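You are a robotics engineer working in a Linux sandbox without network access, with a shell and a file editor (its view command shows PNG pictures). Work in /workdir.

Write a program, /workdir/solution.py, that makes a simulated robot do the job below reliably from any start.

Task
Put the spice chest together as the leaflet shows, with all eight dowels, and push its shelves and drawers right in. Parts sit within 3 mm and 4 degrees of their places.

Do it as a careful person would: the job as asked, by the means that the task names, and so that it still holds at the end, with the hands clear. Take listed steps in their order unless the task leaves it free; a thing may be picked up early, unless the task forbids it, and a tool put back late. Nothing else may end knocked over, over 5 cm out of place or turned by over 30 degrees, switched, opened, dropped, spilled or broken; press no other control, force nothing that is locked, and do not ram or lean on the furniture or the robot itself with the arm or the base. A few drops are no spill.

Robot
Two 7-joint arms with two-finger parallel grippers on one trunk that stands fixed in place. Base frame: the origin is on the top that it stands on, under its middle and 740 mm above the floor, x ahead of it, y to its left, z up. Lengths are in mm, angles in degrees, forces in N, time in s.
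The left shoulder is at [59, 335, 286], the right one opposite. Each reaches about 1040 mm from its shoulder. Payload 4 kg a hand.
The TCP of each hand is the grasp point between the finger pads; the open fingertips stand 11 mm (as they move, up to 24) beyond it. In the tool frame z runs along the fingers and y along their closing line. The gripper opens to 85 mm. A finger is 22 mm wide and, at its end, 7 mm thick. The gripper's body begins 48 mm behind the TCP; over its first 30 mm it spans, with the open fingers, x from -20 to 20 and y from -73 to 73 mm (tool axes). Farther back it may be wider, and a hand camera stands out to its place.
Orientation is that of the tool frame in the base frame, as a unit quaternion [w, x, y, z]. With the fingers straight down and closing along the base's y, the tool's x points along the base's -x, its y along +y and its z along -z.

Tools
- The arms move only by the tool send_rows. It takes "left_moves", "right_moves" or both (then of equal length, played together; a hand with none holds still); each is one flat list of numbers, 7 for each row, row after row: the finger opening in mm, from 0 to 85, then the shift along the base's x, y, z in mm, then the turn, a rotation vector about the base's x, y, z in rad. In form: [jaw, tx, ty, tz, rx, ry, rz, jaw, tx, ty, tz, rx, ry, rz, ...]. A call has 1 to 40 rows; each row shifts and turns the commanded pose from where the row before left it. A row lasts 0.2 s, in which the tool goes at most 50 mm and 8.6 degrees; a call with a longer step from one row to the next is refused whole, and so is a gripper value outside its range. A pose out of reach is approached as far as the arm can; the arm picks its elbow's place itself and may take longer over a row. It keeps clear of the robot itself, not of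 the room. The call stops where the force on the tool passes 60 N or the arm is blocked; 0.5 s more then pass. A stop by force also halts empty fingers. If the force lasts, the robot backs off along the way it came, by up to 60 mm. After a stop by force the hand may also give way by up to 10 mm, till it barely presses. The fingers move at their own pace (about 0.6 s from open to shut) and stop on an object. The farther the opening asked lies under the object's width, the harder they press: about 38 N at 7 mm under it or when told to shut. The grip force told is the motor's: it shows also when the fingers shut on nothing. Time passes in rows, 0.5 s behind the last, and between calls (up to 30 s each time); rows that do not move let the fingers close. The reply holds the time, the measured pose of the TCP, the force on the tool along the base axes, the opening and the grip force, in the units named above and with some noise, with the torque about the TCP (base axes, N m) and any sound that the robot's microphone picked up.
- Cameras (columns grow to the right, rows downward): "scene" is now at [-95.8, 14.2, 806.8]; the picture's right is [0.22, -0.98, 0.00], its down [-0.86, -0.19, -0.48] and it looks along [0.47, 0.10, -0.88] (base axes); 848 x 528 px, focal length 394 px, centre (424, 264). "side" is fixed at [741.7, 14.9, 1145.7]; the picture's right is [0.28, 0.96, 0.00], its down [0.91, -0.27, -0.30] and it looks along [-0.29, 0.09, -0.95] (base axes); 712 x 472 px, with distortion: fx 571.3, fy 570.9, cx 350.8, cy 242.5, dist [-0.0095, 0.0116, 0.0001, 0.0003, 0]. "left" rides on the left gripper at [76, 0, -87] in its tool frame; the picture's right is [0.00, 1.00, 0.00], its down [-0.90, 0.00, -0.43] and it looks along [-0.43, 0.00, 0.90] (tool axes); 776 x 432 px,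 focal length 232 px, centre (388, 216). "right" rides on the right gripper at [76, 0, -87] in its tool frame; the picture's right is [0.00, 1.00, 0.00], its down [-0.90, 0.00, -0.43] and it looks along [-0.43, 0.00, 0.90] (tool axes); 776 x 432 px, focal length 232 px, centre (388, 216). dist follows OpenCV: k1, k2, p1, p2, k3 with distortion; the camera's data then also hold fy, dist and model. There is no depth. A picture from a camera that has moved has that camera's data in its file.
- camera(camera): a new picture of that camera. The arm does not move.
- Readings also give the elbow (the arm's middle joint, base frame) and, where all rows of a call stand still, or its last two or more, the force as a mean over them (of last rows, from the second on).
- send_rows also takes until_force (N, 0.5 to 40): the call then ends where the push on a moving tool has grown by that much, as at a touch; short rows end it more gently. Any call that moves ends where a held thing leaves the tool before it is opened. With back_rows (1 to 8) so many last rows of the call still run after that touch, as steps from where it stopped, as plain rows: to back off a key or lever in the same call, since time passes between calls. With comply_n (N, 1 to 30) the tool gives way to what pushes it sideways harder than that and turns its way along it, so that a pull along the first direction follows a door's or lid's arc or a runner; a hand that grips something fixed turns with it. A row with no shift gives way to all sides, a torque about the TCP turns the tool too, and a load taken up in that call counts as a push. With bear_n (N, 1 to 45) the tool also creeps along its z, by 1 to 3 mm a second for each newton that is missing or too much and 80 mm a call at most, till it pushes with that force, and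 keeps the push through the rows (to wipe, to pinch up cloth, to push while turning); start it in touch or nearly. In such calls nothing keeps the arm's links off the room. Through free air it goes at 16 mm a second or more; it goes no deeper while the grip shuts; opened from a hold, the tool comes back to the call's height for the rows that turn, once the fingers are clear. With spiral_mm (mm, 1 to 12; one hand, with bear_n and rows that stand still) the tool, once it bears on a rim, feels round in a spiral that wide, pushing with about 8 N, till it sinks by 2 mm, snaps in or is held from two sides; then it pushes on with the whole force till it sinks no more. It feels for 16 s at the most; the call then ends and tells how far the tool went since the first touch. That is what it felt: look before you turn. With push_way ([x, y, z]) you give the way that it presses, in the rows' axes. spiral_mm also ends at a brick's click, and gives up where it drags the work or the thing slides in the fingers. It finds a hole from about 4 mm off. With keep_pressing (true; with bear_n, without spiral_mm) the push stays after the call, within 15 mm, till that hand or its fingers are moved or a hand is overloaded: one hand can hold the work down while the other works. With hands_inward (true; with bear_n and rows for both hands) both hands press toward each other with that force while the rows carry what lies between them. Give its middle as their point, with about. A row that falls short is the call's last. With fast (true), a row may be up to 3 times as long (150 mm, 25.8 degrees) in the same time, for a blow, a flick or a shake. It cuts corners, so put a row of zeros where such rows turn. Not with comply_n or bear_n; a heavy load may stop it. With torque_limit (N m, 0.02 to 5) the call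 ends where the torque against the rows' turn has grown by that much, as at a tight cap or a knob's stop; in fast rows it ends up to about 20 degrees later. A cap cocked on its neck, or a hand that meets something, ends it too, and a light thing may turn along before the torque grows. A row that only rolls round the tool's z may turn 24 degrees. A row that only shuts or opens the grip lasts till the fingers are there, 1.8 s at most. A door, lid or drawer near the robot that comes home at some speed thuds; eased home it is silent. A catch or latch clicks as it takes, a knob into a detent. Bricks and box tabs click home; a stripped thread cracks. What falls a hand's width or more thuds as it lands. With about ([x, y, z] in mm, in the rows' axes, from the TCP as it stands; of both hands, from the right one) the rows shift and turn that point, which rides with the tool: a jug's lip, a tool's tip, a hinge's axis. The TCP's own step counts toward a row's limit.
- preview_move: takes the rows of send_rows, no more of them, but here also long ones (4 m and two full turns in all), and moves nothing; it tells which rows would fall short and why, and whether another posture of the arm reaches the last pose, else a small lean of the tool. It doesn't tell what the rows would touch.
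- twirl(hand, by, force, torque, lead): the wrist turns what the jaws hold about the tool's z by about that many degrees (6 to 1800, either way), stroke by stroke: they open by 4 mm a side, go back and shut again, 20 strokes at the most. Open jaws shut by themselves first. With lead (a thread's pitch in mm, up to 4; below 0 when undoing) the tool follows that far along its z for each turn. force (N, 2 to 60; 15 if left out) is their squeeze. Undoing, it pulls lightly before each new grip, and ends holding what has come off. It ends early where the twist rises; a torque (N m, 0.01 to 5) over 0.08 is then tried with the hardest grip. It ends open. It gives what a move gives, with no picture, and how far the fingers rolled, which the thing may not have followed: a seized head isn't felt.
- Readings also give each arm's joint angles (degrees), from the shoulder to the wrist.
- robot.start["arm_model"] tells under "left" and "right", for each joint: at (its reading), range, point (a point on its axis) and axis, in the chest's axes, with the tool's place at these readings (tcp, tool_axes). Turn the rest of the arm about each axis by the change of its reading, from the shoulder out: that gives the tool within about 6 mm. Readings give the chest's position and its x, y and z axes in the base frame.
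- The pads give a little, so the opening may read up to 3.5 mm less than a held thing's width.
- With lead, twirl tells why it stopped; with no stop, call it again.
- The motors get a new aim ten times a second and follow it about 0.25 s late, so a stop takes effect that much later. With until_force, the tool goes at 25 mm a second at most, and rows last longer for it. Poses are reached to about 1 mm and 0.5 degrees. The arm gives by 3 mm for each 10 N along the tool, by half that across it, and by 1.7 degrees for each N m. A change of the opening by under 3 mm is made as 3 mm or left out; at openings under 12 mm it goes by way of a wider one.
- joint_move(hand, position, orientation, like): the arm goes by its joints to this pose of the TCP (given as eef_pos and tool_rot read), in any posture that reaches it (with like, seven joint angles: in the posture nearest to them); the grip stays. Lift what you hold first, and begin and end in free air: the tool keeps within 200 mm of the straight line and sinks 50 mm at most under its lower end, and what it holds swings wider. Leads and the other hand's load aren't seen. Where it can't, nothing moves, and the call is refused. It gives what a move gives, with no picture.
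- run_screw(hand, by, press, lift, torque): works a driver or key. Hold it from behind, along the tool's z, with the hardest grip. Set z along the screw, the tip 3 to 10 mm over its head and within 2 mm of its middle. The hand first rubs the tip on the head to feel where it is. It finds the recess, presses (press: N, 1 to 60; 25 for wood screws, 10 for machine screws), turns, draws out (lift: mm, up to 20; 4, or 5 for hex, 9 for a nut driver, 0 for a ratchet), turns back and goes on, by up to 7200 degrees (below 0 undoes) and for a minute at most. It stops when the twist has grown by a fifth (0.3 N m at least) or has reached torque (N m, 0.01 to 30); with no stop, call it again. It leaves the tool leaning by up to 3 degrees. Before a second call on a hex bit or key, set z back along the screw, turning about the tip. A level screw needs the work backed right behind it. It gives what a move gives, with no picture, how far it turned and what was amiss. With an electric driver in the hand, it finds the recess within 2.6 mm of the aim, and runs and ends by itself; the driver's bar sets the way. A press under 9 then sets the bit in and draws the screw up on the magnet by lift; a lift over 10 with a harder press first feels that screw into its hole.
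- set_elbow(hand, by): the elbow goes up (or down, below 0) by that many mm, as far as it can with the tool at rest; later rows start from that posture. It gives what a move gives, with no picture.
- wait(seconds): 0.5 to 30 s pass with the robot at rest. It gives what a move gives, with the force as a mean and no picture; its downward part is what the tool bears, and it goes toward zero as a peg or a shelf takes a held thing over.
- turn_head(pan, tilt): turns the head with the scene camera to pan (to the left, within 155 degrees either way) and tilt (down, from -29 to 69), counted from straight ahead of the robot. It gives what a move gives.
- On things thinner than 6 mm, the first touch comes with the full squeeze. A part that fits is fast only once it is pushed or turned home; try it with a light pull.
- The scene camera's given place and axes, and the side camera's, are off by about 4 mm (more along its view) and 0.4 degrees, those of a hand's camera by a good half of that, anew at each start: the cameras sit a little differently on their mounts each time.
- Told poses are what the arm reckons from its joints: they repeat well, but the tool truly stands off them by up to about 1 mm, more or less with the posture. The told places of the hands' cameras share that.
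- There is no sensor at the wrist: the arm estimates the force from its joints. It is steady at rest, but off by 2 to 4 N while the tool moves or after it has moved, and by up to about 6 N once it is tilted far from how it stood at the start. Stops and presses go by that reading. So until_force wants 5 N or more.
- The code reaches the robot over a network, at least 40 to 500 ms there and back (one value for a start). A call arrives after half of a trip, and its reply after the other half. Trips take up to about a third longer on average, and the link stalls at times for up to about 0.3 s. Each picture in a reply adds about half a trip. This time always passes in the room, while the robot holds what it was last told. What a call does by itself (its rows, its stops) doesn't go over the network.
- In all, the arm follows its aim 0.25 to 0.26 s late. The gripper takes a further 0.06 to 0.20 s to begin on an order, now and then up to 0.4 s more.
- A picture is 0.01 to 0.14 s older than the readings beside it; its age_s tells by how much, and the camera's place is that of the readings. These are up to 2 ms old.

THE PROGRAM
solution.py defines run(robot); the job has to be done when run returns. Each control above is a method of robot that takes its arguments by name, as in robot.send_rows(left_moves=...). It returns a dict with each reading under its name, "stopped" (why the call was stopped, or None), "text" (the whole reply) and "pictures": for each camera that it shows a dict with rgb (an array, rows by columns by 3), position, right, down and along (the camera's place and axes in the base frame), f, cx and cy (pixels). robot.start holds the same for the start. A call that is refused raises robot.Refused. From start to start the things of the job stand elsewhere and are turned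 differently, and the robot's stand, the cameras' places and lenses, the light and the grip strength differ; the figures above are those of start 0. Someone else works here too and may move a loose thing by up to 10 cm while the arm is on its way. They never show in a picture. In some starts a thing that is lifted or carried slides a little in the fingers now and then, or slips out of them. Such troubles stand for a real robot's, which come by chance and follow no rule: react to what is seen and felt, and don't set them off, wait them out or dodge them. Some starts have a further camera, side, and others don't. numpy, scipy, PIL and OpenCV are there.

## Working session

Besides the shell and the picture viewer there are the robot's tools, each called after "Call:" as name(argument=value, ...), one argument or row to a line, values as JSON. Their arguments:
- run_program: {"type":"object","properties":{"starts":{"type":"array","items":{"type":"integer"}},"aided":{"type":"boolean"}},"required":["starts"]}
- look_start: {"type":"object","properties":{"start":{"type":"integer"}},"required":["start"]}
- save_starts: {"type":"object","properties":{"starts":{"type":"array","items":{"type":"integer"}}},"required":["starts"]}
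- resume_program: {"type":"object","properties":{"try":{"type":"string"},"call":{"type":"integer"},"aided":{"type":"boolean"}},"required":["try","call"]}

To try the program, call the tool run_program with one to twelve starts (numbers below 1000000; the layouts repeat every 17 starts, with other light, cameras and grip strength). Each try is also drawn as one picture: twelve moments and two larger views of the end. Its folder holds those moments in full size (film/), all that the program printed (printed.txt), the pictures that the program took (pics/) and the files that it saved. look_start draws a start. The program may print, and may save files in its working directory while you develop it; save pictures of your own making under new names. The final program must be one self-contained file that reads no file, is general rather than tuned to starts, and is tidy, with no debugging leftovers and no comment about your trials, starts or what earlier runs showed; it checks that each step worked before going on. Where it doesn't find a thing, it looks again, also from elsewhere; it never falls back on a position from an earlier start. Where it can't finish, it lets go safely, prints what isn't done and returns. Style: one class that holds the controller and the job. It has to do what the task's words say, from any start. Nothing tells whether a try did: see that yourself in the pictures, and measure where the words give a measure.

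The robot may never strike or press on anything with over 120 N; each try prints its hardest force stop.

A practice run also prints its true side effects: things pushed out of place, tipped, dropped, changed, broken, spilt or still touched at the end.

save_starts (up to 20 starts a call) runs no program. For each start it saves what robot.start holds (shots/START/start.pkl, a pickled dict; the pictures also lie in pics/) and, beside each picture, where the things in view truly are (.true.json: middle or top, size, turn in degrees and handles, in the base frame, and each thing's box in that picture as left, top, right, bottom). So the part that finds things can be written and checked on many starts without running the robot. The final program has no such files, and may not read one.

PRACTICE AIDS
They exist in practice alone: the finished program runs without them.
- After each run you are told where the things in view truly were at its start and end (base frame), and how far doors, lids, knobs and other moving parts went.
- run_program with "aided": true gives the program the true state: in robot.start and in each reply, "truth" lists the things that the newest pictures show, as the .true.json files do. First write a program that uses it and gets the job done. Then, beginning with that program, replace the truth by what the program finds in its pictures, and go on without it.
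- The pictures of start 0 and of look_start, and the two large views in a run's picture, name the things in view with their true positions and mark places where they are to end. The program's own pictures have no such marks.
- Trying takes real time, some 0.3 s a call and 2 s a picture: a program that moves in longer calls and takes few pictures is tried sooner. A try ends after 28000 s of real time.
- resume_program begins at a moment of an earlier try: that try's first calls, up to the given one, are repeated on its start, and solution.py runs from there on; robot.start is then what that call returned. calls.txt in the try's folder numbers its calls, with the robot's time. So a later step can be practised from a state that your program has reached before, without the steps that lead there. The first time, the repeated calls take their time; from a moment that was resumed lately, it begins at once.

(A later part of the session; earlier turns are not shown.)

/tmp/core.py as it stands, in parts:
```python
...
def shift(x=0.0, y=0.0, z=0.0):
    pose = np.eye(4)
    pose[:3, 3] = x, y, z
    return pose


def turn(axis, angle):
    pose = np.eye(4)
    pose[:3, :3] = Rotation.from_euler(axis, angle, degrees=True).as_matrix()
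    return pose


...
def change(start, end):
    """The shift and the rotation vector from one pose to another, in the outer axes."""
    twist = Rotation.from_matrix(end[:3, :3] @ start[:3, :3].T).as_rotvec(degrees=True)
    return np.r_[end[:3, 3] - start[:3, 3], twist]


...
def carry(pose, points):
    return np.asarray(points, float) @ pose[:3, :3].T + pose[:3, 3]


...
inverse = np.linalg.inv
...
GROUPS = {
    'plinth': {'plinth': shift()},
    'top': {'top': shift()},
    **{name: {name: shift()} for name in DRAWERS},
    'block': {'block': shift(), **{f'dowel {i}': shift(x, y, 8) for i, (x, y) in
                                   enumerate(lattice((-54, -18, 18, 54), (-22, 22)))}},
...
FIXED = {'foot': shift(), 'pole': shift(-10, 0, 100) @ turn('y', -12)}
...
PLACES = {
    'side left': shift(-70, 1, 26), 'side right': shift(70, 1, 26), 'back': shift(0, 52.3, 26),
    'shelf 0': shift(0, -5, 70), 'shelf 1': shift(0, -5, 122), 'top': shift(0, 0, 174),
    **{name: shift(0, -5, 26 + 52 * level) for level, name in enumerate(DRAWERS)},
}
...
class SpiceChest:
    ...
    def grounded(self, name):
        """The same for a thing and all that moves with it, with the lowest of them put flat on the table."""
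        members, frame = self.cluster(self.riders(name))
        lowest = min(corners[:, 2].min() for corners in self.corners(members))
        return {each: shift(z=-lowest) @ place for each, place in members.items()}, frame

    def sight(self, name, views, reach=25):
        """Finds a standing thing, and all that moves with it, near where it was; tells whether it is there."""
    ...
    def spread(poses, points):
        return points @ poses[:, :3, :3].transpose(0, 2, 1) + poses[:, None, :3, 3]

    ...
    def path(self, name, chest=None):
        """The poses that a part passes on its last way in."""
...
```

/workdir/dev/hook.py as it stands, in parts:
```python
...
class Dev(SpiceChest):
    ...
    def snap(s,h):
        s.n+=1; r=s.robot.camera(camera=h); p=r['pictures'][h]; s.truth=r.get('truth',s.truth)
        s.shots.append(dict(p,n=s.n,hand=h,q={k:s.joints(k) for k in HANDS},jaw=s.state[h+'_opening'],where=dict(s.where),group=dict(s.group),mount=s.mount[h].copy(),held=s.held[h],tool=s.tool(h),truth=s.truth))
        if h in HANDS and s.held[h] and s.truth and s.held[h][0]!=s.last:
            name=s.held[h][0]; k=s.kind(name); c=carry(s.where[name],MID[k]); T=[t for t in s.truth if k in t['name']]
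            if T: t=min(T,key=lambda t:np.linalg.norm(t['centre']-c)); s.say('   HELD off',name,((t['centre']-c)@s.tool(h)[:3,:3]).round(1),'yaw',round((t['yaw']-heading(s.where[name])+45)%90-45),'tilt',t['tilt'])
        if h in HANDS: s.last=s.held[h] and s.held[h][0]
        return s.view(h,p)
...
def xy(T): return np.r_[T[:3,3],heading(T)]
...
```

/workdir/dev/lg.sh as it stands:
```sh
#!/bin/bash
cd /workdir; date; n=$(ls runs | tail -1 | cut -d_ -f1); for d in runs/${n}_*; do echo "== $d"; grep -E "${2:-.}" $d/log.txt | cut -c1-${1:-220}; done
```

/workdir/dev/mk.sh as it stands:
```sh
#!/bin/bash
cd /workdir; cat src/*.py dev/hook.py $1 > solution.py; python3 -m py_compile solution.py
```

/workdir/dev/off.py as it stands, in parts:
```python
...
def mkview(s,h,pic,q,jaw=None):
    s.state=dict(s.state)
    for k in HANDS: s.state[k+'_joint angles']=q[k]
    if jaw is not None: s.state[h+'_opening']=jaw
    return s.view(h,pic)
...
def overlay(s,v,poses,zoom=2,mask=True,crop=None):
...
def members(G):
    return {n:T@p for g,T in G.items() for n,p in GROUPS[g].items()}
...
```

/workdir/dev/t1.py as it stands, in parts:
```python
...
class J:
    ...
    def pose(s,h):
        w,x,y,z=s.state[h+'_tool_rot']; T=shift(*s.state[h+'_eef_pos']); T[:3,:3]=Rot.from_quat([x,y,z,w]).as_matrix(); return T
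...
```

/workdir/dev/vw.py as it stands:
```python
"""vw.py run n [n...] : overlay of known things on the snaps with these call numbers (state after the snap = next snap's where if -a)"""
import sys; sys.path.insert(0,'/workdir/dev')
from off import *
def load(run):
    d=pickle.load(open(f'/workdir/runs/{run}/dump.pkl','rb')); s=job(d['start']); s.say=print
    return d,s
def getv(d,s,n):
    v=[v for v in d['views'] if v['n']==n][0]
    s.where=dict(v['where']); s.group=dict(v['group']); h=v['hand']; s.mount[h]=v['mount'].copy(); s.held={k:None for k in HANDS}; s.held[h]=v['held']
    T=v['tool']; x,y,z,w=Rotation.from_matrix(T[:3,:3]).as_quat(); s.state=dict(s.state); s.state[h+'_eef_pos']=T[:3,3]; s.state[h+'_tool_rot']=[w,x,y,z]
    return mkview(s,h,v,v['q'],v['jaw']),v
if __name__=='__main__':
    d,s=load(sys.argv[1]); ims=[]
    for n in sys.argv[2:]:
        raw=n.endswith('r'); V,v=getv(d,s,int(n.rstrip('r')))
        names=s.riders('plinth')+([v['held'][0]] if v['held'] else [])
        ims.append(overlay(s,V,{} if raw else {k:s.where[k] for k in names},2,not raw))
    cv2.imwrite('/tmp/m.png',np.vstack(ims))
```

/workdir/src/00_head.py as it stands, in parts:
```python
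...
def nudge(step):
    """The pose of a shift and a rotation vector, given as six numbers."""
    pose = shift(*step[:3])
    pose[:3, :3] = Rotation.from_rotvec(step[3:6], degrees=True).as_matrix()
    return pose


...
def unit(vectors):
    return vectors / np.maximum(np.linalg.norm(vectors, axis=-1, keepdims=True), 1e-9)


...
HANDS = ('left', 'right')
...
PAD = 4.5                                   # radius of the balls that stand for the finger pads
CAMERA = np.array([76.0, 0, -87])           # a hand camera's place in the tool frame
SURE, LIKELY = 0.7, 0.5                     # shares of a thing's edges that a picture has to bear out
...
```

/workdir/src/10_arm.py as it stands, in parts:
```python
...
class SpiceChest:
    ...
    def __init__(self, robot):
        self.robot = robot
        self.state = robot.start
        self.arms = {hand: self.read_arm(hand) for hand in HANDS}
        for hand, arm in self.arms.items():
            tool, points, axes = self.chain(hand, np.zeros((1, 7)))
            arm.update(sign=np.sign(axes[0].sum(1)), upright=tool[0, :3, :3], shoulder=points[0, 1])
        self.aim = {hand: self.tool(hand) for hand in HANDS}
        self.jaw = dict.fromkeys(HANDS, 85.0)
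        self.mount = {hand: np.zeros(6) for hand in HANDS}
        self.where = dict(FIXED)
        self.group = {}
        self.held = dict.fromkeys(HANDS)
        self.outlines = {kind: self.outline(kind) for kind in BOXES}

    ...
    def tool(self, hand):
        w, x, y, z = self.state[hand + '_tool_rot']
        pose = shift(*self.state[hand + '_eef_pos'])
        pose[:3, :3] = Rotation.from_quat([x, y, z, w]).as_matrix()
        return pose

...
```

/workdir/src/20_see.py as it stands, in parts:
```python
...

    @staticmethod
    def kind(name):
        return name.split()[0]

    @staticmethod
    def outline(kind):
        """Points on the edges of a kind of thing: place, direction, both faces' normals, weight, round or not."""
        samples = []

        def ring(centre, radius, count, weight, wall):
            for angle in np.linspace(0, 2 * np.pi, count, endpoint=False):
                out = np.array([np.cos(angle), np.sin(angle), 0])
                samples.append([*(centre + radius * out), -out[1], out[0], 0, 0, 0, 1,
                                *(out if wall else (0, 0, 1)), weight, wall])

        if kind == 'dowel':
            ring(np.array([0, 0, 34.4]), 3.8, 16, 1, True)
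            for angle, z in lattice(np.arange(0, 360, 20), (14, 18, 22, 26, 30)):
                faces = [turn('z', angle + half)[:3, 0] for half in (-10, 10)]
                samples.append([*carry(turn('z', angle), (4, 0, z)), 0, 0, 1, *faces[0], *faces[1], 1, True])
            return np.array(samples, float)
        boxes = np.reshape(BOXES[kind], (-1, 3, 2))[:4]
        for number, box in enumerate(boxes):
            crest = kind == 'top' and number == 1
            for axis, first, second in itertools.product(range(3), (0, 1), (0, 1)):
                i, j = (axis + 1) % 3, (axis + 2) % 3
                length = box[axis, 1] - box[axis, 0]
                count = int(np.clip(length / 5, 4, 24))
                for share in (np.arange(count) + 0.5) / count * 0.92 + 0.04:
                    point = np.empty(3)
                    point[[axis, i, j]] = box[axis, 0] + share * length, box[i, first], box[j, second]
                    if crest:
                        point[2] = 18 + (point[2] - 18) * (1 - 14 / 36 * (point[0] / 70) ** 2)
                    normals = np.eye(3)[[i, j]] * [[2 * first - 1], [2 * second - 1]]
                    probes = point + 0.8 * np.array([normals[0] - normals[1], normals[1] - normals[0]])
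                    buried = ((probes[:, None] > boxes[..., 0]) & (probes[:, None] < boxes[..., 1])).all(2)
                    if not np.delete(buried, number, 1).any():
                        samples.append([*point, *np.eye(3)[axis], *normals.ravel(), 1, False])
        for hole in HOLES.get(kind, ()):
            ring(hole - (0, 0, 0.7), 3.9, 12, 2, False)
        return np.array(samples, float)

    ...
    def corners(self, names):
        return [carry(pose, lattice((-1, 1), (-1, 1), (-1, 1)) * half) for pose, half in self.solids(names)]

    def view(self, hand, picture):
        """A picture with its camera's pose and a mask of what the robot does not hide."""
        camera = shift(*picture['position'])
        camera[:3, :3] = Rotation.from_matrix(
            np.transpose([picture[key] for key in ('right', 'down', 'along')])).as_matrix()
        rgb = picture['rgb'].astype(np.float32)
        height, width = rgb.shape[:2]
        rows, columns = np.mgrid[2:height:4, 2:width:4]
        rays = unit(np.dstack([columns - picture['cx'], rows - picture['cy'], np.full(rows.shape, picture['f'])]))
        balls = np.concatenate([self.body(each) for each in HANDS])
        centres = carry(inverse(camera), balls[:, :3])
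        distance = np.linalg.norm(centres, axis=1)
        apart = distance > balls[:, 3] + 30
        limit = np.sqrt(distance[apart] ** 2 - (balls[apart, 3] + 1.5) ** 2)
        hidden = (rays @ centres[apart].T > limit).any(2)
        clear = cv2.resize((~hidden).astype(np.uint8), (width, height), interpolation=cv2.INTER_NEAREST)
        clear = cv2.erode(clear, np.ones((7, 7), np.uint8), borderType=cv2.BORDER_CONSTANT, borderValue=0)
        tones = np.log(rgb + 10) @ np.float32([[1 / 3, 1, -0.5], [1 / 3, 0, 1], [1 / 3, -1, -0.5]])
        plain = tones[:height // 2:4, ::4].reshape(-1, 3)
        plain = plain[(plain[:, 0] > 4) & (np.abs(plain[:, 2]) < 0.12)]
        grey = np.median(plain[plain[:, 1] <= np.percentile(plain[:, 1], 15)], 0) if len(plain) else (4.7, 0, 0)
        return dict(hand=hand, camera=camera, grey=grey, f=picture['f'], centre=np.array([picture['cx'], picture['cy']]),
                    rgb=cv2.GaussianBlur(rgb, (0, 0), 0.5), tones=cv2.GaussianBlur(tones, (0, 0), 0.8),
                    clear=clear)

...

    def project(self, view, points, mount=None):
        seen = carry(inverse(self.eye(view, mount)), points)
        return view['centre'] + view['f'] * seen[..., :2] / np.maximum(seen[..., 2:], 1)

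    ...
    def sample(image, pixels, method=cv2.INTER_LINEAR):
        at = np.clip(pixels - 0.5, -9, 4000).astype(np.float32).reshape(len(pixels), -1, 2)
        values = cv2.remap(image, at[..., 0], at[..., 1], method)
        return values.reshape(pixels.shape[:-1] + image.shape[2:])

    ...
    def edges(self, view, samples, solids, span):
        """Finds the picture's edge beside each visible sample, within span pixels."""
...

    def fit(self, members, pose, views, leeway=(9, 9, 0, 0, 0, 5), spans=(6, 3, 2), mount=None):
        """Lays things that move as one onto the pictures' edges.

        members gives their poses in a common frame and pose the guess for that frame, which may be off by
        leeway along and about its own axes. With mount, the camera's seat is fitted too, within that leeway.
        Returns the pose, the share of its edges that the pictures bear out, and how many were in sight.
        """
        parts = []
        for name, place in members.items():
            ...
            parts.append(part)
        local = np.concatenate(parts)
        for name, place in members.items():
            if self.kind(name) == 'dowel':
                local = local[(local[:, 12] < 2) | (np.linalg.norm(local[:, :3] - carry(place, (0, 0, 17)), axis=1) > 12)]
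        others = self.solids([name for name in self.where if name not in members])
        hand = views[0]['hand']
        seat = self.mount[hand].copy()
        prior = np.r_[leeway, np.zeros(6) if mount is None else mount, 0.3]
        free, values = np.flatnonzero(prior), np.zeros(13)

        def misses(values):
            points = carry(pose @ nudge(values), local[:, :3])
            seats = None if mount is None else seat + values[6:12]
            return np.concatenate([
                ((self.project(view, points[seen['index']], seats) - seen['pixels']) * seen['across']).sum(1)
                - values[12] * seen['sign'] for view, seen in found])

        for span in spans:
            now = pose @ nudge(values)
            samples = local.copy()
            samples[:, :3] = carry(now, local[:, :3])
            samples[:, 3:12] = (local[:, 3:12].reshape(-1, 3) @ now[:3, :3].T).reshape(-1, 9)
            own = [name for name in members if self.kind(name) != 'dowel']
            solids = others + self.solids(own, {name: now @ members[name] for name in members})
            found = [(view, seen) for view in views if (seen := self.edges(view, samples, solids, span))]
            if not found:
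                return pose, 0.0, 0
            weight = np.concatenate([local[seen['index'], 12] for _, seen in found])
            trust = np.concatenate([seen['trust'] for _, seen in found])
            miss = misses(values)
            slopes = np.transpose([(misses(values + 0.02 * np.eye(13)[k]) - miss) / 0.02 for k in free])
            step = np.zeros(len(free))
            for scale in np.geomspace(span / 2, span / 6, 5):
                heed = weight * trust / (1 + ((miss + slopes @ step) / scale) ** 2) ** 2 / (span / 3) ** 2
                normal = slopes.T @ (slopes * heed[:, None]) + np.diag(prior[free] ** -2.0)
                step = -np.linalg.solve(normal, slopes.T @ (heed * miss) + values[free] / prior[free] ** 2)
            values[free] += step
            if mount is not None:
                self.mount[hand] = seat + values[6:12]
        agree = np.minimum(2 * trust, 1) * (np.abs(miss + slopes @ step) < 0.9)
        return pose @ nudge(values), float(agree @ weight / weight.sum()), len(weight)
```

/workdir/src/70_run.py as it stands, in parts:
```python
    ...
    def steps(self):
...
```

```bash
cd /workdir && dev/lg.sh 330
```

```text
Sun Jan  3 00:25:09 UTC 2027
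== runs/019_start34
300@475 restored /workdir/runs/017_start34/dump.pkl shelf 0
303@483 take shelf 1 right cost 8.5
303@483    sight shelf 1 0.84 140 [ 0.38 -0.03 -0.58  0.01]
303@483    refine shelf 1 1.00 74 [-0.01 -0.28  0.01  0.02 -0.2   0.04]
311@498 MARK shelf 1 brought
312@498    HELD off shelf 1 [ 1.1 -1.  -1.1] yaw 0 tilt 180
312@498    grip q 0.69 63 [-1.2  -0.12  1.89 -0.05 -1.63  0.01]
312@498    sight plinth 0.72 342 [-0.49 -2.55 -1.26  0.01]
314@499    grip q 0.74 64 [-0.96  0.04  2.02 -0.01  0.16  0.42]
314@499    sight plinth 0.72 776 [ 0.13  0.06 -0.67  0.13]
318@512    grip q 0.81 56 [-0.63 -0.06  0.96 -0.09  0.15  0.1 ]
318@512    sight plinth 0.73 310 [-1.42  2.59 -0.67 -1.78]
318@512    corners [-64.3   -0.97   5.15  68.59  -1.    10.54] lag [ 1.85 -1.37  0.39  0.21  0.19  0.38] [ 2.4 -9.1 -1.1]
320@514    grip q 0.77 60 [-1.19 -0.02  0.02  0.06  0.74 -0.02]
320@514    sight plinth 0.76 301 [-0.04 -1.72 -0.93  0.2 ]
324@516    grip q 0.76 61 [-0.7   0.02 -0.24  0.18  0.4   0.01]
324@516    sight plinth 0.76 763 [ 0.09 -0.02 -0.69  0.17]
331@533    grip q 0.78 58 [-0.32  0.1  -0.53 -0.07  0.32  0.16]
331@533    sight plinth 0.71 337 [-1.88  3.04 -0.49 -1.76]
331@533    corners [-65.9   -0.5    2.51  66.95  -0.33   8.79] lag [ 3.3  -1.75  0.52  0.19  0.12  0.52] [ 5.4 -8.6 -0.5]
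333@534    grip q 0.74 61 [-0.17 -0.05  0.3   0.08  0.7  -0.13]
333@534    sight plinth 0.80 330 [-0.4  -2.03 -0.58  0.24]
338@538    grip q 0.77 61 [-0.36 -0.08 -0.25 -0.    0.18 -0.15]
338@538    sight plinth 0.75 770 [ 0.23 -0.08 -0.42  0.13]
345@554    grip q 0.77 56 [-0.28 -0.04  0.23  0.05  0.44  0.17]
345@554    sight plinth 0.66 401 [-2.71  3.56 -0.48 -2.46]
345@554    corners [-64.18  -1.94   2.61  68.62  -0.82   9.81] lag [ 3.02 -0.56 -0.04  0.29  0.29  0.59] [ 2.5 -7.3 -0.2]
347@555    grip q 0.75 60 [-0.48 -0.08 -0.36  0.02 -0.   -0.01]
347@555    sight plinth 0.74 317 [ 0.25 -1.46 -0.69 -0.17]
352@559    grip q 0.77 62 [-0.01 -0.04 -0.13  0.06  0.35 -0.01]
352@559    sight plinth 0.77 758 [-0.1  -0.69 -0.48  0.36]
358@574    grip q 0.79 53 [-0.01 -0.01 -0.04 -0.07  0.15 -0.01]
358@574    sight plinth 0.50 411 [-1.99  2.97 -0.76 -0.61]
358@574    corners [-67.34  -0.93   9.37  65.66  -1.31  10.61] lag [ 3.44 -1.25  0.53  0.3   0.07  0.61] [ 3.3 -7.6 -0.5]
359@576    slid [ 2.76  0.78 -0.4   0.14  0.05  0.12] [ 0.6 -5.   0.6]
361@578 push shelf 1 right cost 1.0 [ 0.    0.93 -0.37] [-1.  0.  0.]
364@581    sight plinth 0.43 318 [-3.22 -1.52 -0.33  3.24]
364@581    refine shelf 1 0.91 61 [-1.65 -1.4  -0.11  0.97  0.32  0.08]
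364@581    out [ -2.05 -66.39  -0.29   1.07  -0.33   0.13]
366@586    pushed [ 0.06  0.36  0.14  0.09 -0.19  0.02] [ 1.9 -4.1 -0.7]
368@586    sight plinth 0.47 333 [-3.94 -0.7  -0.86  2.64]
368@586    refine shelf 1 0.83 66 [-0.15  0.18 -0.21 -0.5   0.27 -0.18]
368@586    out [ 1.01  0.84 -0.21 -0.28  0.49 -0.18]
368@586    truth [('plinth', [403, 89, 13], 27, 0, [0.0, 26.0]), (' shelf', [405, 84, 74], -153, 180, [70.0, 78.0]), (' shelf', [407, 80, 126], -153, 180, [122.0, 130.0])]
368@586 MARK shelf 1
372@600 take dowel 1 left cost 9.5
372@600    sight dowel 1 0.87 151 [-0.16  0.21 -0.52  0.09]
372@600    refine dowel 1 1.00 19 [-0.25 -0.22 -0.01  0.07 -0.01 -0.  ]
379@608    HELD off dowel 1 [-0.5 -0.3 -0.8] yaw 30 tilt 0
379@608    sight plinth 0.66 208 [-7.13  2.75 -0.57 -5.38]
379@608    refine side left 0.83 180 [ 0.33  0.14 -0.08 -0.04 -0.14  0.06]
388@616      6.3 [-0.3 0.3] [-1 1 -3] | 8.0 [-0.6 -0.2] [-1 1 -5] | 9.2 [-0.6 -0.1] [-1 1 -9] | 11.1 [-0.3 0.1] [-1  1 -12] | 13.8 [-0.6 0.2] [-1  0 -14] | 16.3 [-0.7 0.3] [-1  0 -15] | 16.4 [-0.6 0.1] [0 1 -1]
404@632      5.1 [-0.3 0.4] [1 -1 -2] | 8.4 [-0.6 0.3] [0 -1 -2] | 9.8 [-0.6 0.1] [-1 0 -5] | 10.0 [-0.6 0. ] [-1 -1 -13] | 11.3 [-0.4 0.2] [0 -2 -15] | 14.6 [-0.4 0.8] [0 -2 -16] | 17.8 [-0.1 -0. ] [0 -1 -16] | 19.6 [-0.5 -0. ] [-1 -1 -19] | 19.7 [-0.4 -0.3] [-1  0 -25] | 19.8 [-0.5 -0.2] [0  0 -32] | 19.8 [-0.5 -0.2] [-1  0 -3
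404@632    stands 12.064913002717304
405@632 MARK side left dowel 0
408@636 take dowel 3 left cost 7.7
408@636    sight dowel 3 0.88 125 [-0.32 -0.21 -0.32  0.01]
408@636    refine dowel 3 1.00 18 [-0.19 -0.06 -0.01  0.   -0.04  0.  ]
415@644    HELD off dowel 3 [-0.4  0.1 -0.2] yaw -29 tilt 0
415@644    sight plinth 0.83 284 [ 0.25  0.05 -0.57  0.23]
415@644    refine side left 0.89 144 [ 0.06  0.08 -0.09  0.01 -0.05  0.12]
423@651      6.1 [0.1 0.2] [0 -1 -3] | 7.9 [0.1 0.1] [-1 -1 -5] | 9.8 [-0.  0.3] [-1 -2 -8] | 11.3 [0.1 0.1] [-1 -1 -14] | 13.4 [-0.2 0.1] [1 -2 -14] | 15.2 [-0.2 -0.1] [1 -1 -14] | 15.3 [-0.1 -0. ] [0 -2 0]
438@665      4.9 [-0.3 0.3] [0 -1 1] | 8.6 [-0.1 0.2] [0 -1 0] | 9.1 [-0.2 -0. ] [0 -1 -6] | 9.3 [-0.1 -0.2] [0 -2 -13] | 11.1 [0.2 0.2] [0 -1 -15] | 15.4 [-0.  0.2] [1  0 -15] | 18.3 [-0. -0.4] [0  0 -16] | 19.5 [-0.2 -0.2] [1  0 -21] | 19.6 [-0.3 -0.3] [0  1 -28] | 19.6 [-0.1 -0.2] [0  1 -36] | 19.7 [-0.1 -0.2] [-1  1 -41] | 1
438@665    stands 12.286494902083689
439@666 MARK side left dowel 1
442@669 take dowel 5 left cost 7.9
442@669    sight dowel 5 0.79 115 [-0.04 -0.18 -0.26  0.09]
442@669    refine dowel 5 1.00 19 [-0.12 -0.13 -0.01  0.04 -0.02 -0.01]
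450@679    HELD off dowel 5 [-1.8  0.3  1.7] yaw -2 tilt 0
450@679    sight plinth 0.67 429 [ 0.21  0.8  -0.45 -0.16]
450@679    refine side right 0.84 51 [ 0.09 -0.04 -0.01 -0.03  0.01  0.01]
458@687      4.2 [0.6 -0.5] [1 1 -5] | 6.4 [0.8 0.2] [2 1 -7] | 8.2 [0.6 0. ] [2  1 -11] | 9.4 [0.7 0.1] [2  2 -13] | 12.6 [0.9 0.3] [2  0 -12] | 16.7 [0.9 0.1] [0  1 -12] | 16.6 [0.7 0.1] [1 1 -1]
475@702      5.0 [-0.1 -0.2] [-1 1 -1] | 8.9 [-0. -0.3] [-1 1 0] | 12.6 [0.2 -0.6] [-1 1 0] | 12.7 [0.4 -1. ] [-2 2 -5] | 12.9 [0.7 -0.7] [0 0 -9] | 15.4 [0.1 -0.4] [-1  1 -12] | 18.8 [0.4 -0.5] [-1  1 -13] | 19.0 [0.5 -0.6] [-3  2 -19] | 19.1 [0.5 -0.7] [-2  1 -23] | 19.2 [0.5 -0.9] [-3  1 -28] | 19.2 [0.6 -0.8] [-2  1 -34] | 1
475@702    stands 12.658253378481675
476@703 MARK side right dowel 0
479@710 take dowel 7 left cost 20.3
479@710    sight dowel 7 0.72 98 [ 0.32  0.56 -0.14 -0.35]
479@710    refine dowel 7 1.00 18 [ 0.26 -0.03 -0.01  0.03  0.05 -0.  ]
486@719    HELD off dowel 7 [-0.7  0.2 -0.3] yaw 30 tilt 0
486@719    sight plinth 0.74 317 [-0.27 -0.63 -0.03 -0.01]
486@719    refine side right 0.86 139 [ 0.17 -0.09  0.04 -0.03 -0.06  0.02]
496@728      5.7 [-0.4 -0.1] [1 0 -3] | 8.0 [-0.3 -0.3] [1 0 -5] | 9.2 [0.2 -0.3] [1 -1 -8] | 11.1 [-0.1 -0.1] [1 -1 -13] | 13.5 [0.3 -0.2] [1 -1 -13] | 16.1 [0.4 -0.5] [-1 -1 -14] | 16.1 [0.3 -0.2] [-1 -1 -1]
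513@744      5.7 [-0.5 0.4] [1 0 0] | 8.5 [-0.  0.3] [1 0 0] | 9.9 [0.4 0.3] [0 0 -4] | 10.1 [0.5 0.3] [-1  0 -11] | 10.9 [0.5 0.5] [1  1 -14] | 14.8 [0.2 0.8] [0  2 -14] | 17.7 [0.3 0.8] [0  2 -14] | 19.7 [0.5 0.6] [-1  2 -18] | 19.7 [0.4 0.5] [-1  2 -24] | 19.8 [0.6 0.4] [-1  2 -30] | 19.8 [0.5 0.4] [0  3 -34] | 19.9 [0.5 0.6]
513@744    stands 12.058460847786165
514@745 MARK side right dowel 1
516@748 take top left cost 6.1
516@748    sight top 0.68 128 [-2.37  2.15  0.34  0.01]
516@748    refine top 0.82 126 [-0.13  0.02  0.01 -0.45 -0.41 -0.04]
523@762 MARK top brought
524@762    HELD off top [-0.   1.2  7.2] yaw 0 tilt 1
524@762    grip q 0.65 67 [-0.24 -0.41  1.34  0.15 -0.08  0.09]
524@762    sight plinth 0.68 218 [ 0.13  0.71 -0.97 -0.1 ]
528@766    grip q 0.67 71 [-0.43 -0.03  0.32  0.03  0.5  -0.14]
528@766    sight plinth 1.00 0 [ 10.2    2.28  -0.1  -90.4 ]
537@777      2.1 [0.1 0.1] [-1 -1 -2] | 3.0 [0.1 -0.4] [-2 -1 -10] | 3.4 [0.1 -0.7] [-1 -2 -14] | 3.7 [0.2 -0.7] [-2 -2 -17] | 2.3 [0.2 0.1] [0 1 1]
538@777    grip q 0.62 68 [ 0.07  0.    0.28 -0.1  -0.25  0.13]
538@777    sight plinth 0.33 0 [-24.39  -0.25  -0.    -3.21]
538@777    seat [-0.2   0.37 16.24  0.39 -0.26 -0.44]
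540@778    grip q 0.67 70 [-0.06 -0.17 -0.56 -0.14  0.05  0.02]
540@778    sight plinth 0.86 0 [-24.64   0.32   0.    -2.  ]
550@787      3.5 [0.1 0.1] [-1 2 -2] | 5.5 [0.2 0.1] [-1 2 -5] | 8.0 [0.3 -0.1] [-3 2 -9] | 10.7 [0.3 -0.6] [-2  2 -12] | 10.8 [0.2 -0.5] [0  2 -19] | 6.7 [-0.2 -0.6] [0 2 -6]
551@787    grip q 0.89 74 [ 0.23 -0.    2.85  0.35 -0.15  0.07]
551@787    sight plinth 0.62 0 [ -6.91  -3.38   0.01 -90.26]
551@787    seat [-4.16  3.04 10.24 -1.56 -1.63 90.06]
553@788    grip q 1.00 69 [ 0.14  0.02  0.69 -0.58 -0.18 -0.01]
553@788    sight plinth 0.31 16 [-0.11  1.44 -0.06 -0.52]
554@791 STOP send_rows None ['left hand out of reach, approached as far as the arm can: row 5 (row 5: joint 6, 7 at its end (1 is at the shoulder); short by 1.0 mm and 5.0 degrees)']
554@791 Traceback (most recent call last):
  File "solution.py", line 1480, in run
    try: body(s)
         ~~~~^^^
  File "solution.py", line 1492, in body
    step(); s.mark(name)
    ~~~~^^
  File "solution.py", line 1432, in <lambda>
    yield 'top', lambda: self.mount_part('top')
                         ~~~~~~~~~~~~~~~^^^^^^^
  File "solution.py", line 1409, in mount_part
    self.set_down(hand, 19 if kind == 'side' else 15)
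    ~~~~~~~~~~~~~^^^^^^^^^^^^^^^^^^^^^^^^^^^^^^^^^^^^
  File "solution.py", line 1348, in set_down
    trim = self.align(hand, hover, [])
  File "solution.py", line 1251, in align
    return self.settle(hand, self.where['plinth'] @ place @ self.held[hand][1])
           ~~~~~~~~~~~^^^^^^^^^^^^^^^^^^^^^^^^^^^^^^^^^^^^^^^^^^^^^^^^^^^^^^^^^
  File "solution.py", line 825, in settle
    self.glide(hand, wanted, step=25)
    ~~~~~~~~~~^^^^^^^^^^^^^^^^^^^^^^^
  File "solution.py", line 776, in glide
    raise Unfinished(f'the {hand} hand was stopped: {self.state["stopped"] or "out of reach"}')
<run_path>.Unfinished: the left hand was stopped: out of reach
```

```bash
cd /workdir && cat > /tmp/t.py <<'EOF'
import sys; sys.path.insert(0,'/workdir/dev')
from vw import *
d,s=load('019_start34'); ims=[]
for n in (312,314,318,324):
    V,v=getv(d,s,n); name=v['held'][0]
    im=overlay(s,V,{k:s.where[k] for k in ('side left','side right','plinth',name)},4,False)
    c=s.project(V,s.corners([name])[0])*4
    for p in c: cv2.circle(im,(int(p[0]),int(p[1])),3,(0,0,255),-1)
    ims.append(im[20*4:260*4,340*4:435*4])
    print(n,change(shift(),inverse(s.where['plinth']@PLACES[name])@s.where[name]),xy(s.where['plinth']),carry(s.where[name],(0,0,4)),[(t['centre'],t['yaw']) for t in v['truth'] if 'plinth' in t['name'] or 'shelf' in t['name']])
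V,v=getv(d,s,524); b=overlay(s,V,{k:s.where[k] for k in ('side left','side right','plinth','top')},2,False)[:,16:16+1520]
cv2.imwrite('/tmp/m.png',np.vstack([np.hstack(ims),b]))
EOF
python3 /tmp/t.py
```

```text
312 [  -0.09 -124.78    0.51    0.11   -0.4     0.11] [416.39  85.17  -0.3   36.86] [494.63 -18.58 126.05] [([417.0, 82.0, 13.0], 37.0), ([420.0, 78.0, 74.0], -143.0), ([494.0, -20.0, 125.0], -143.0)]
314 [  -1.84 -119.02   -0.31   -0.15   -0.16   -4.24] [415.91  82.61  -0.85  36.86] [489.3  -17.54 124.69] [([417.0, 82.0, 13.0], 37.0), ([420.0, 78.0, 74.0], -143.0), ([486.0, -21.0, 125.0], -146.0)]
318 [  0.44 -98.     0.59   0.25  -0.08   0.39] [416.06  82.68  -0.26  36.99] [478.87   0.82 126.2 ] [([415.0, 83.0, 13.0], 36.0), ([418.0, 80.0, 74.0], -145.0), ([476.0, -5.0, 126.0], -141.0)]
324 [  -1.71 -118.39    0.37    0.01   -0.14   -4.27] [414.37  83.41  -0.52  35.41] [484.94 -18.01 125.7 ] [([415.0, 83.0, 13.0], 36.0), ([418.0, 79.0, 74.0], -145.0), ([481.0, -25.0, 125.0], -148.0)]
```

View /tmp/m.png

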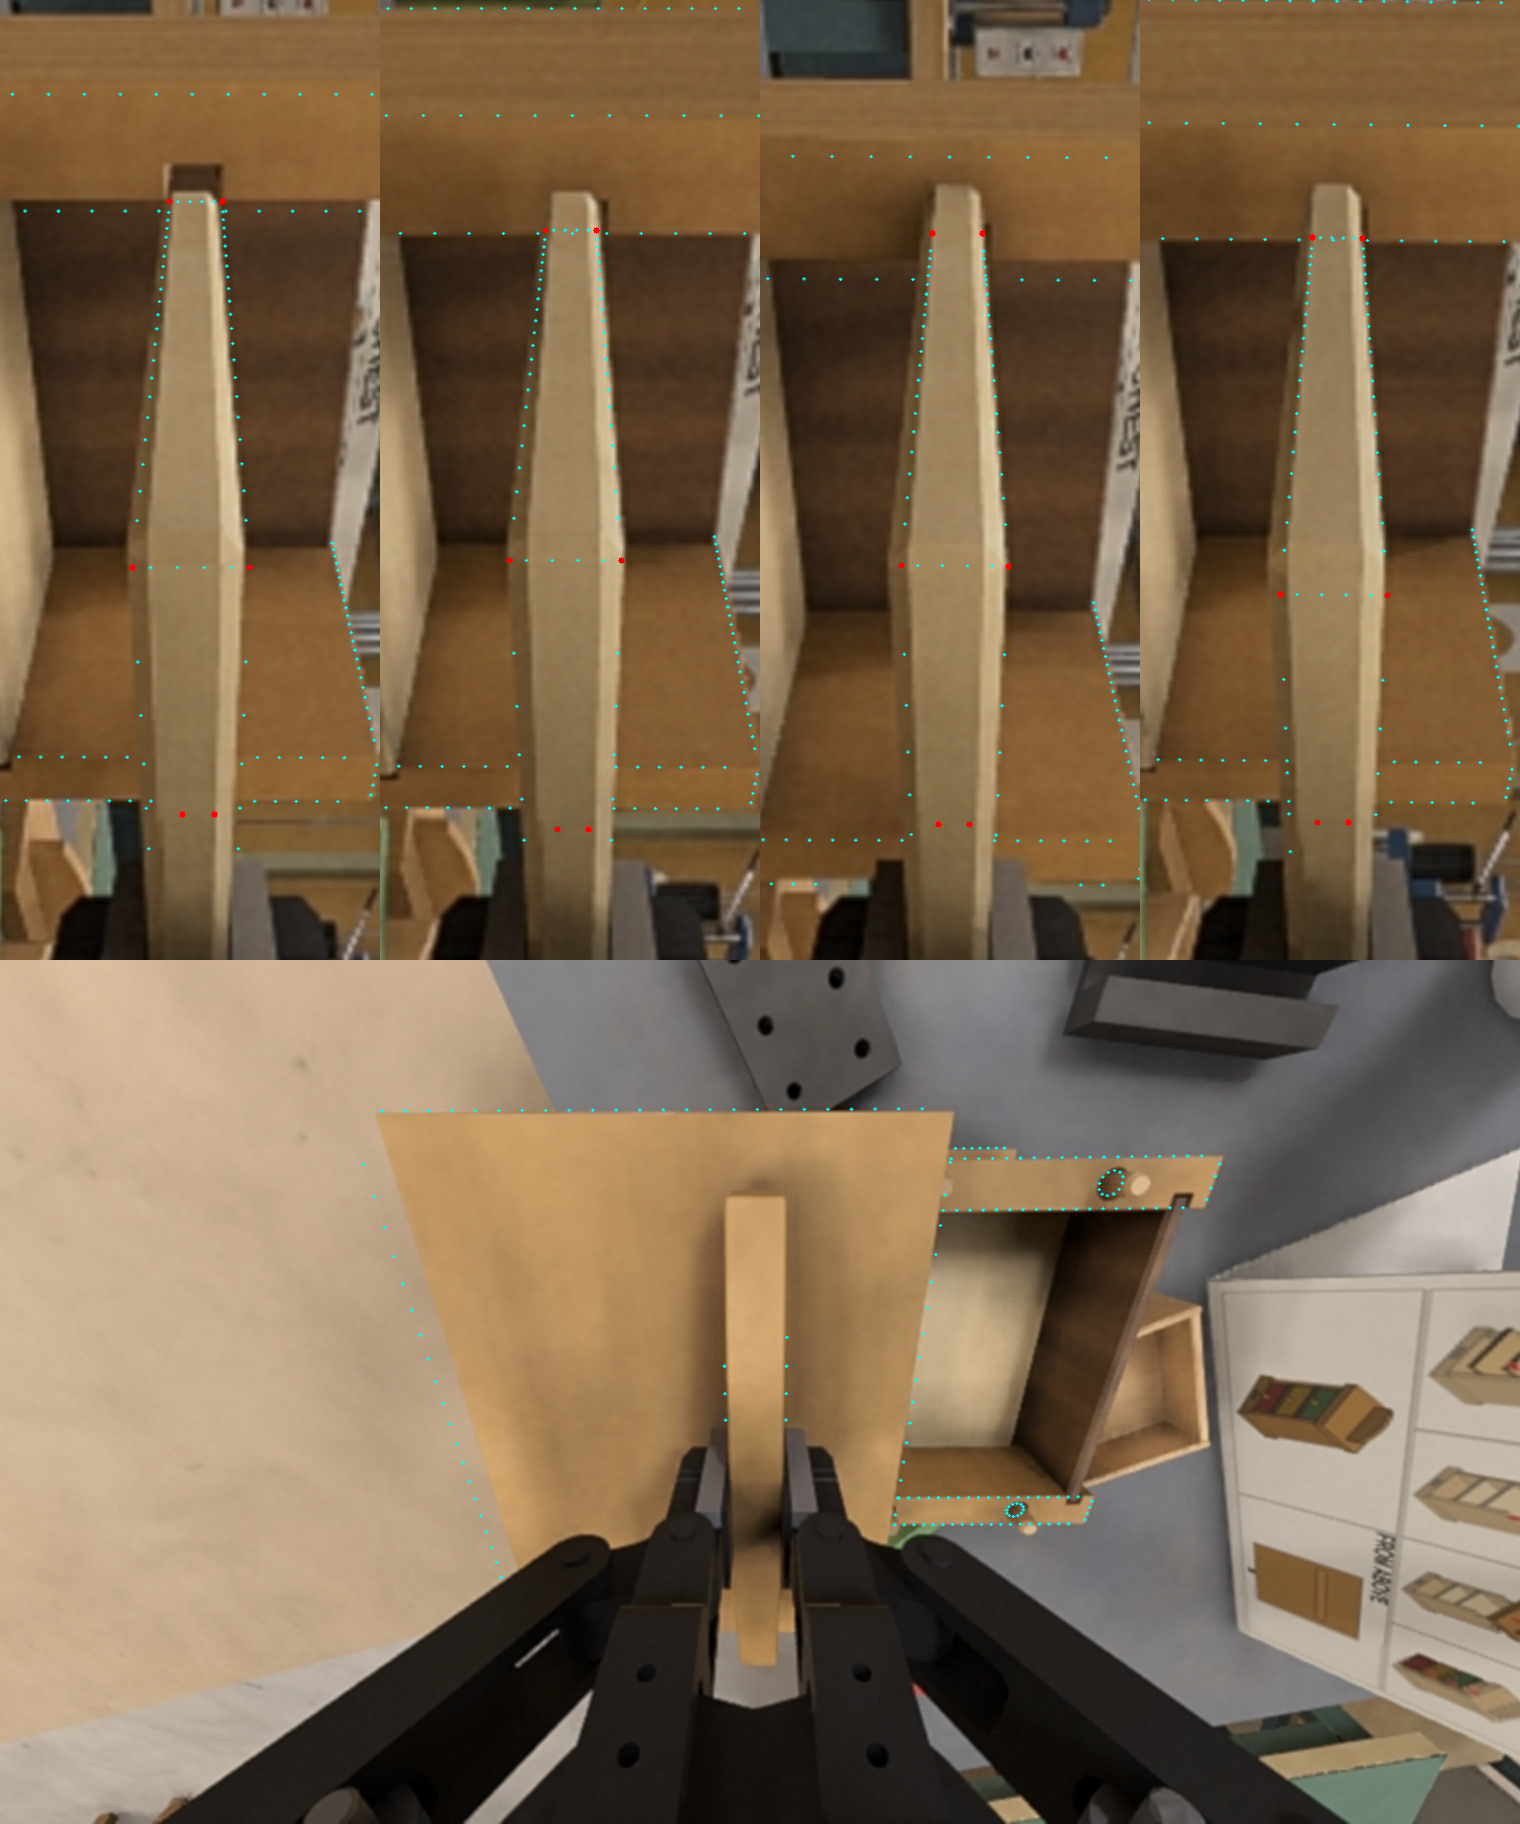

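```bash
cd /workdir && python3 - <<'EOF'
def sub(f,a,b,c=1):
    t=open(f).read(); assert a in t,(f,a); open(f,'w').write(t.replace(a,b,c))
def between(f,a,b,new):
    t=open(f).read(); i=t.index(a); j=t.index(b,i) if b else len(t); open(f,'w').write(t[:i]+new+t[j:])
f='src/20_see.py'
sub(f,'''                    if not np.delete(buried, number, 1).any():
''','''                    if kind == 'shelf' and axis != 2:
                        samples += [[*point - BEVEL * other, *np.eye(3)[axis], *face, *unit(face + other), 1, True]
                                    for face, other in (normals, normals[::-1])]
                    elif not np.delete(buried, number, 1).any():
''')
sub(f,'''            ring(np.array([0, 0, 34.4]), 3.8, 16, 1, True)
''','''            ring(np.array([0, 0, 34.4]), 3.8, 16, 1, True)
            samples += [[x, y, 35 - z, a, b, c, 0, 0, -1, *rest] for x, y, z, a, b, c, _, _, _, *rest in samples]
''')
sub(f,"(14, 18, 22, 26, 30)","(5, 10, 14, 18, 22, 26, 30)")
sub('src/00_head.py',"CAMERA = np","BEVEL = 1.5                                 # of the shelves' edges\nCAMERA = np")
sub(f,"def view(self, hand, picture)","def view(self, source, picture)")
between(f,"        return dict(hand=hand, camera","    def project(",'''        return dict(source=source, camera=camera, f=picture['f'], centre=np.array([picture['cx'], picture['cy']]),
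                    rgb=cv2.GaussianBlur(rgb, (0, 0), 0.5), tones=cv2.GaussianBlur(tones, (0, 0), 0.8),
                    grey=grey, clear=clear)

    def snap(self, source):
        return self.view(source, self.robot.camera(camera=source)['pictures'][source])

    def eye(self, view, mount=None):
        return view['camera'] @ nudge(self.mount[view['source']] if mount is None else mount)

''')
between(f,"    def fit(","        prior = np.r_",'''    @staticmethod
    def moved(samples, pose):
        axes = (samples[:, 3:12].reshape(-1, 3) @ pose[:3, :3].T).reshape(-1, 9)
        return np.c_[carry(pose, samples[:, :3]), axes, samples[:, 12:]]

    def model(self, members):
        """The edge samples of things with these poses, without the holes that dowels fill."""
        local = np.concatenate([self.moved(self.outlines[self.kind(name)], place) for name, place in members.items()])
        for name, place in members.items():
            if self.kind(name) == 'dowel':
                apart = np.linalg.norm(local[:, :3] - carry(place, (0, 0, 19)), axis=1)
                local = local[(local[:, 12] < 2) | (apart > 12)]
        return local

    def trace(self, members, local, pose, views, span):
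        """For each picture that shows some of these things' edges, what it shows beside them."""
        solids = self.solids([name for name in self.where if name not in members])
        solids += self.solids([name for name in members if self.kind(name) != 'dowel'],
                              {name: pose @ place for name, place in members.items()})
        return [(view, seen) for view in views if (seen := self.edges(view, self.moved(local, pose), solids, span))]

    def guesses(self, members, pose, views, steps, count=3):
        """Of the poses that these steps lead to, a few whose edges lie near edges in the pictures."""
        local = self.model(members)
        poses = np.tile(np.eye(4), (len(steps), 1, 1))
        poses[:, :3, :3], poses[:, :3, 3] = Rotation.from_rotvec(steps[:, 3:], degrees=True).as_matrix(), steps[:, :3]
        score, found = np.zeros(len(steps)), []
        for view, seen in self.trace(members, local, pose, views, 2):
            points = self.spread(pose @ poses, local[seen['index'], :3])
            scale = view['f'] / np.linalg.norm(points[0] - self.eye(view)[:3, 3], axis=1, keepdims=True)
            pixels, aside = self.project(view, points), seen['across'] * np.maximum(1.5 * scale, 1)
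            first, second = (self.sample(view['rgb'], pixels + way * aside) for way in (1, -1))
            contrast = np.linalg.norm(first - second, axis=2) / ((first + second).mean(2) / 2 + 40)
            score += np.clip(contrast / 0.3, 0, 1).sum(1)
        for _ in range(count):
            found.append(pose @ poses[score.argmax()])
            score[np.abs(steps - steps[score.argmax()]).max(1) < 4] = -1
        return found

    def match(self, members, pose, views, leeway, steps, enough=SURE):
        """Like fit; where that bears out too little, it also starts from the poses that the steps lead to."""
        best = first = self.fit(members, pose, views, leeway)
        if 0 < first[2] and first[1] < enough:
            for guess in self.guesses(members, pose, views, steps):
                other = self.fit(members, guess, views, leeway, (4, 3, 2))
                if other[1] > max(best[1], first[1] + 0.05) and other[2] > 0.6 * first[2]:
                    best = other
        return best

    def fit(self, members, pose, views, leeway=(9, 9, 0, 0, 0, 5), spans=(6, 3, 2), mount=None):
        """Lays things that move as one onto the pictures' edges.

        members gives their poses in a common frame and pose the guess for that frame, which may be off by
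        leeway along and about its own axes. With mount, the camera's seat is fitted too, within that leeway.
        Returns the pose, the share of its edges that the pictures bear out, and how many were in sight.
        """
        local, source = self.model(members), views[0]['source']
        seat = self.mount[source].copy()
''')
between(f,"            now = pose @ nudge(values)","            if not found:","            found = self.trace(members, local, pose @ nudge(values), views, span)\n")
sub(f,"self.mount[hand] = seat + values","self.mount[source] = seat + values")
sub('src/10_arm.py',"self.mount = {hand: np.zeros(6) for hand in HANDS}","self.mount = {source: np.zeros(6) for source in (*HANDS, 'scene')}")
sub('dev/hook.py',"jaw=s.state[h+'_opening'],","jaw={k:s.state[k+'_opening'] for k in HANDS},")
sub('dev/hook.py',"held=s.held[h],tool=s.tool(h),","held=s.held.get(h),helds=dict(s.held),tool=s.tool(h) if h in HANDS else None,tools={k:s.tool(k) for k in HANDS},")
sub('dev/off.py',"    if jaw is not None: s.state[h+'_opening']=jaw","    if isinstance(jaw,dict): s.state.update({k+'_opening':j for k,j in jaw.items()})\n    elif jaw is not None: s.state[h+'_opening']=jaw")
between('dev/vw.py',"    s.where=dict(v['where'])","    return mkview","""    s.where=dict(v['where']); s.group=dict(v['group']); h=v['hand']; s.mount[h]=v['mount'].copy(); s.held=dict(v.get('helds') or {**dict.fromkeys(HANDS),h:v['held']}); s.state=dict(s.state)
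    for k,T in (v.get('tools') or {h:v['tool']}).items():
        x,y,z,w=Rotation.from_matrix(T[:3,:3]).as_quat(); s.state[k+'_eef_pos']=T[:3,3]; s.state[k+'_tool_rot']=[w,x,y,z]
""")
sub('dev/vw.py',"([v['held'][0]] if v['held'] else [])","[x[0] for x in s.held.values() if x]")
EOF
cat > /tmp/t.py <<'EOF'
import sys; sys.path.insert(0,'/workdir/dev')
from vw import *
# head camera: calibrate on all things at the start, then right vs wrong poses
for run in ('017_start34','017_start36','017_start37','017_start41'):
    d,s=load(run); s.__dict__.update({k:v for k,v in pickle.loads(d['marks']['camera right']).items() if k in('where','group')})
    import PIL.Image; 
    j=sorted(glob.glob(f'/workdir/runs/{run}/pics/*'))[:6]; print(j)
EOF
python3 /tmp/t.py; ls shots/0 shots/0/pics; ls /tmp/lay_*
```

```text
['/workdir/runs/017_start34/pics/000_left.json', '/workdir/runs/017_start34/pics/000_left.png', '/workdir/runs/017_start34/pics/000_right.json', '/workdir/runs/017_start34/pics/000_right.png', '/workdir/runs/017_start34/pics/000_scene.json', '/workdir/runs/017_start34/pics/000_scene.png']
['/workdir/runs/017_start36/pics/000_left.json', '/workdir/runs/017_start36/pics/000_left.png', '/workdir/runs/017_start36/pics/000_right.json', '/workdir/runs/017_start36/pics/000_right.png', '/workdir/runs/017_start36/pics/000_scene.json', '/workdir/runs/017_start36/pics/000_scene.png']
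['/workdir/runs/017_start37/pics/000_left.json', '/workdir/runs/017_start37/pics/000_left.png', '/workdir/runs/017_start37/pics/000_right.json', '/workdir/runs/017_start37/pics/000_right.png', '/workdir/runs/017_start37/pics/000_scene.json', '/workdir/runs/017_start37/pics/000_scene.png']
['/workdir/runs/017_start41/pics/000_left.json', '/workdir/runs/017_start41/pics/000_left.png', '/workdir/runs/017_start41/pics/000_right.json', '/workdir/runs/017_start41/pics/000_right.png', '/workdir/runs/017_start41/pics/000_scene.json', '/workdir/runs/017_start41/pics/000_scene.png']
shots/0:
pics
start.pkl

shots/0/pics:
000_left.json
000_left.png
000_left.true.json
000_right.json
000_right.png
000_right.true.json
000_scene.json
000_scene.png
000_scene.true.json
000_side.json
000_side.png
000_side.true.json
/tmp/lay_start17.pkl
/tmp/lay_start18.pkl
/tmp/lay_start19.pkl
/tmp/lay_start20.pkl
/tmp/lay_start21.pkl
/tmp/lay_start24.pkl
/tmp/lay_start28.pkl
```

```bash
cd /workdir && mkdir -p dev/lay && cp /tmp/lay_start*.pkl dev/lay/ && cat > /tmp/t.py <<'EOF'
import sys; sys.path.insert(0,'/workdir/dev')
from vw import *
import PIL.Image
rng=np.random.default_rng(0); ims=[]
for run in ('017_start34','017_start36','017_start37','017_start41'):
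    d,s=load(run); s.__dict__.update({k:v for k,v in pickle.loads(d['marks']['camera right']).items() if k in('where','group')})
    p=json.load(open(f'/workdir/runs/{run}/pics/000_scene.json')); p['rgb']=np.array(PIL.Image.open(f'/workdir/runs/{run}/pics/000_scene.png').convert('RGB'))
    if run.endswith('34'): print({k:v for k,v in p.items() if k!='rgb'})
    V=s.view('scene',p); t=time.time()
    members={n:T for n,T in s.where.items() if n not in FIXED and s.group[n]!='stand'}
    _,q,n=s.fit(members,shift(),[V],np.zeros(6),(6,4,3,2,2),mount=(4,4,6,.4,.4,.4)); print(run,'%.2f'%q,n,s.mount['scene'],'%.1fs'%(time.time()-t))
    o=[]
    for g in GROUPS:
        m,fr=s.grounded(g); P,q,n=s.fit(m,fr,[V],(5,5,0,0,0,3),(3,2))
        w=[s.fit(m,fr@shift(*r*unit(rng.normal(size=2)))@turn('z',rng.normal()*5),[V],(5,5,0,0,0,3),(3,2))[1] for r in (15,20,30,40,60,80,100,25,50)]
        o.append('%s %.2f/%d %s wrong %.2f'%(g[-6:],q,n,change(fr,P)[[0,1,5]].round(1),max(w)))
    print('   '+'\n   '.join(o))
EOF
python3 /tmp/t.py
```

```text
{'position': [-96.7, 3.8, 804.6], 'right': [0.061, -0.9981, 0.0], 'down': [-0.8912, -0.0545, -0.4504], 'along': [0.4495, 0.0275, -0.8928], 'f': 332.2, 'cx': 424.0, 'cy': 264.0, 'age_s': 0.092}
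017_start34 0.88 2044 [ 8.88  0.8  -6.53 -0.03  0.02  0.17] 0.1s
   plinth 0.92/207 [ 2.7 -2.5  0.1] wrong 0.49
   top 0.97/198 [-0.5 -1.1  0. ] wrong 0.75
   er red 0.88/258 [ 0.9 -0.1 -0.2] wrong 0.53
   yellow 0.96/258 [-0.1  1.  -0.3] wrong 0.64
    green 0.94/258 [ 0.4 -0.6  0.5] wrong 0.61
   block 0.94/292 [-0.4  0.  -0. ] wrong 0.34
   derack 0.96/343 [0.  0.1 0.2] wrong 0.37
   lfrack 0.99/232 [ 0.  -0.3  0.2] wrong 0.54
   stand 0.82/137 [ 1.8 -2.3  0.3] wrong 0.59
017_start36 0.79 1883 [ 9.29 -3.89  1.31 -0.21 -0.59  0.07] 0.1s
   plinth 0.93/207 [ 4.3 -2.7 -0.1] wrong 0.40
   top 0.95/206 [ 0.  -0.2 -0.2] wrong 0.69
   er red 0.75/80 [ 0.7  0.3 -2.5] wrong 0.51
   yellow 1.00/221 [-0.8 -4.8  0.2] wrong 0.75
    green 0.98/250 [-0.7 -2.7 -0.3] wrong 0.50
   block 0.93/290 [ 1.6 -1.4  0.9] wrong 0.49
   derack 0.94/417 [-0.4  0.3  0.1] wrong 0.41
   lfrack 0.96/250 [ 0.9 -0.1  0. ] wrong 0.53
   stand 0.64/169 [ 1.4 -2.   0.3] wrong 0.66
017_start37 0.86 1742 [ 0.83 -5.58  4.82 -0.09 -0.5   0.61] 0.1s
   plinth 0.96/207 [-0.1 -0.8 -0.3] wrong 0.43
   top 0.99/122 [ 0.9  0.2 -0.4] wrong 0.75
   er red 0.63/136 [5.1 0.7 0.9] wrong 0.57
   yellow 0.95/258 [-0.3  0.6 -0.2] wrong 0.62
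    green 0.92/86 [-0.8 -1.5 -1.1] wrong 0.67
   block 0.95/286 [-0.4 -0.8  0.1] wrong 0.48
   derack 0.98/418 [-1.8  1.8 -0.3] wrong 0.40
   lfrack 0.99/225 [ 0.6  0.1 -0.4] wrong 0.47
   stand 0.75/159 [ 1.2 -1.7 -0. ] wrong 0.46
017_start41 0.94 1657 [-2.61 -3.93  5.26 -0.11 -0.01 -0.04] 0.1s
   plinth 1.00/167 [ 0.7 -2.  -0.2] wrong 0.53
   top 0.85/215 [ 0.7  0.1 -0.4] wrong 0.49
   er red 0.96/258 [-1.   0.9  0.6] wrong 0.59
   yellow 0.98/189 [-0.7 -0.  -0.1] wrong 0.44
    green 0.84/71 [-0.6  0.2  0.9] wrong 0.62
   block 0.88/277 [0.1 0.6 1. ] wrong 0.44
   derack 0.96/408 [-0.1  0.1 -0. ] wrong 0.36
   lfrack 0.96/73 [ 1.2 -0.4  0.7] wrong 0.83
   stand 0.73/205 [ 0.3 -1.   0.1] wrong 0.36
```

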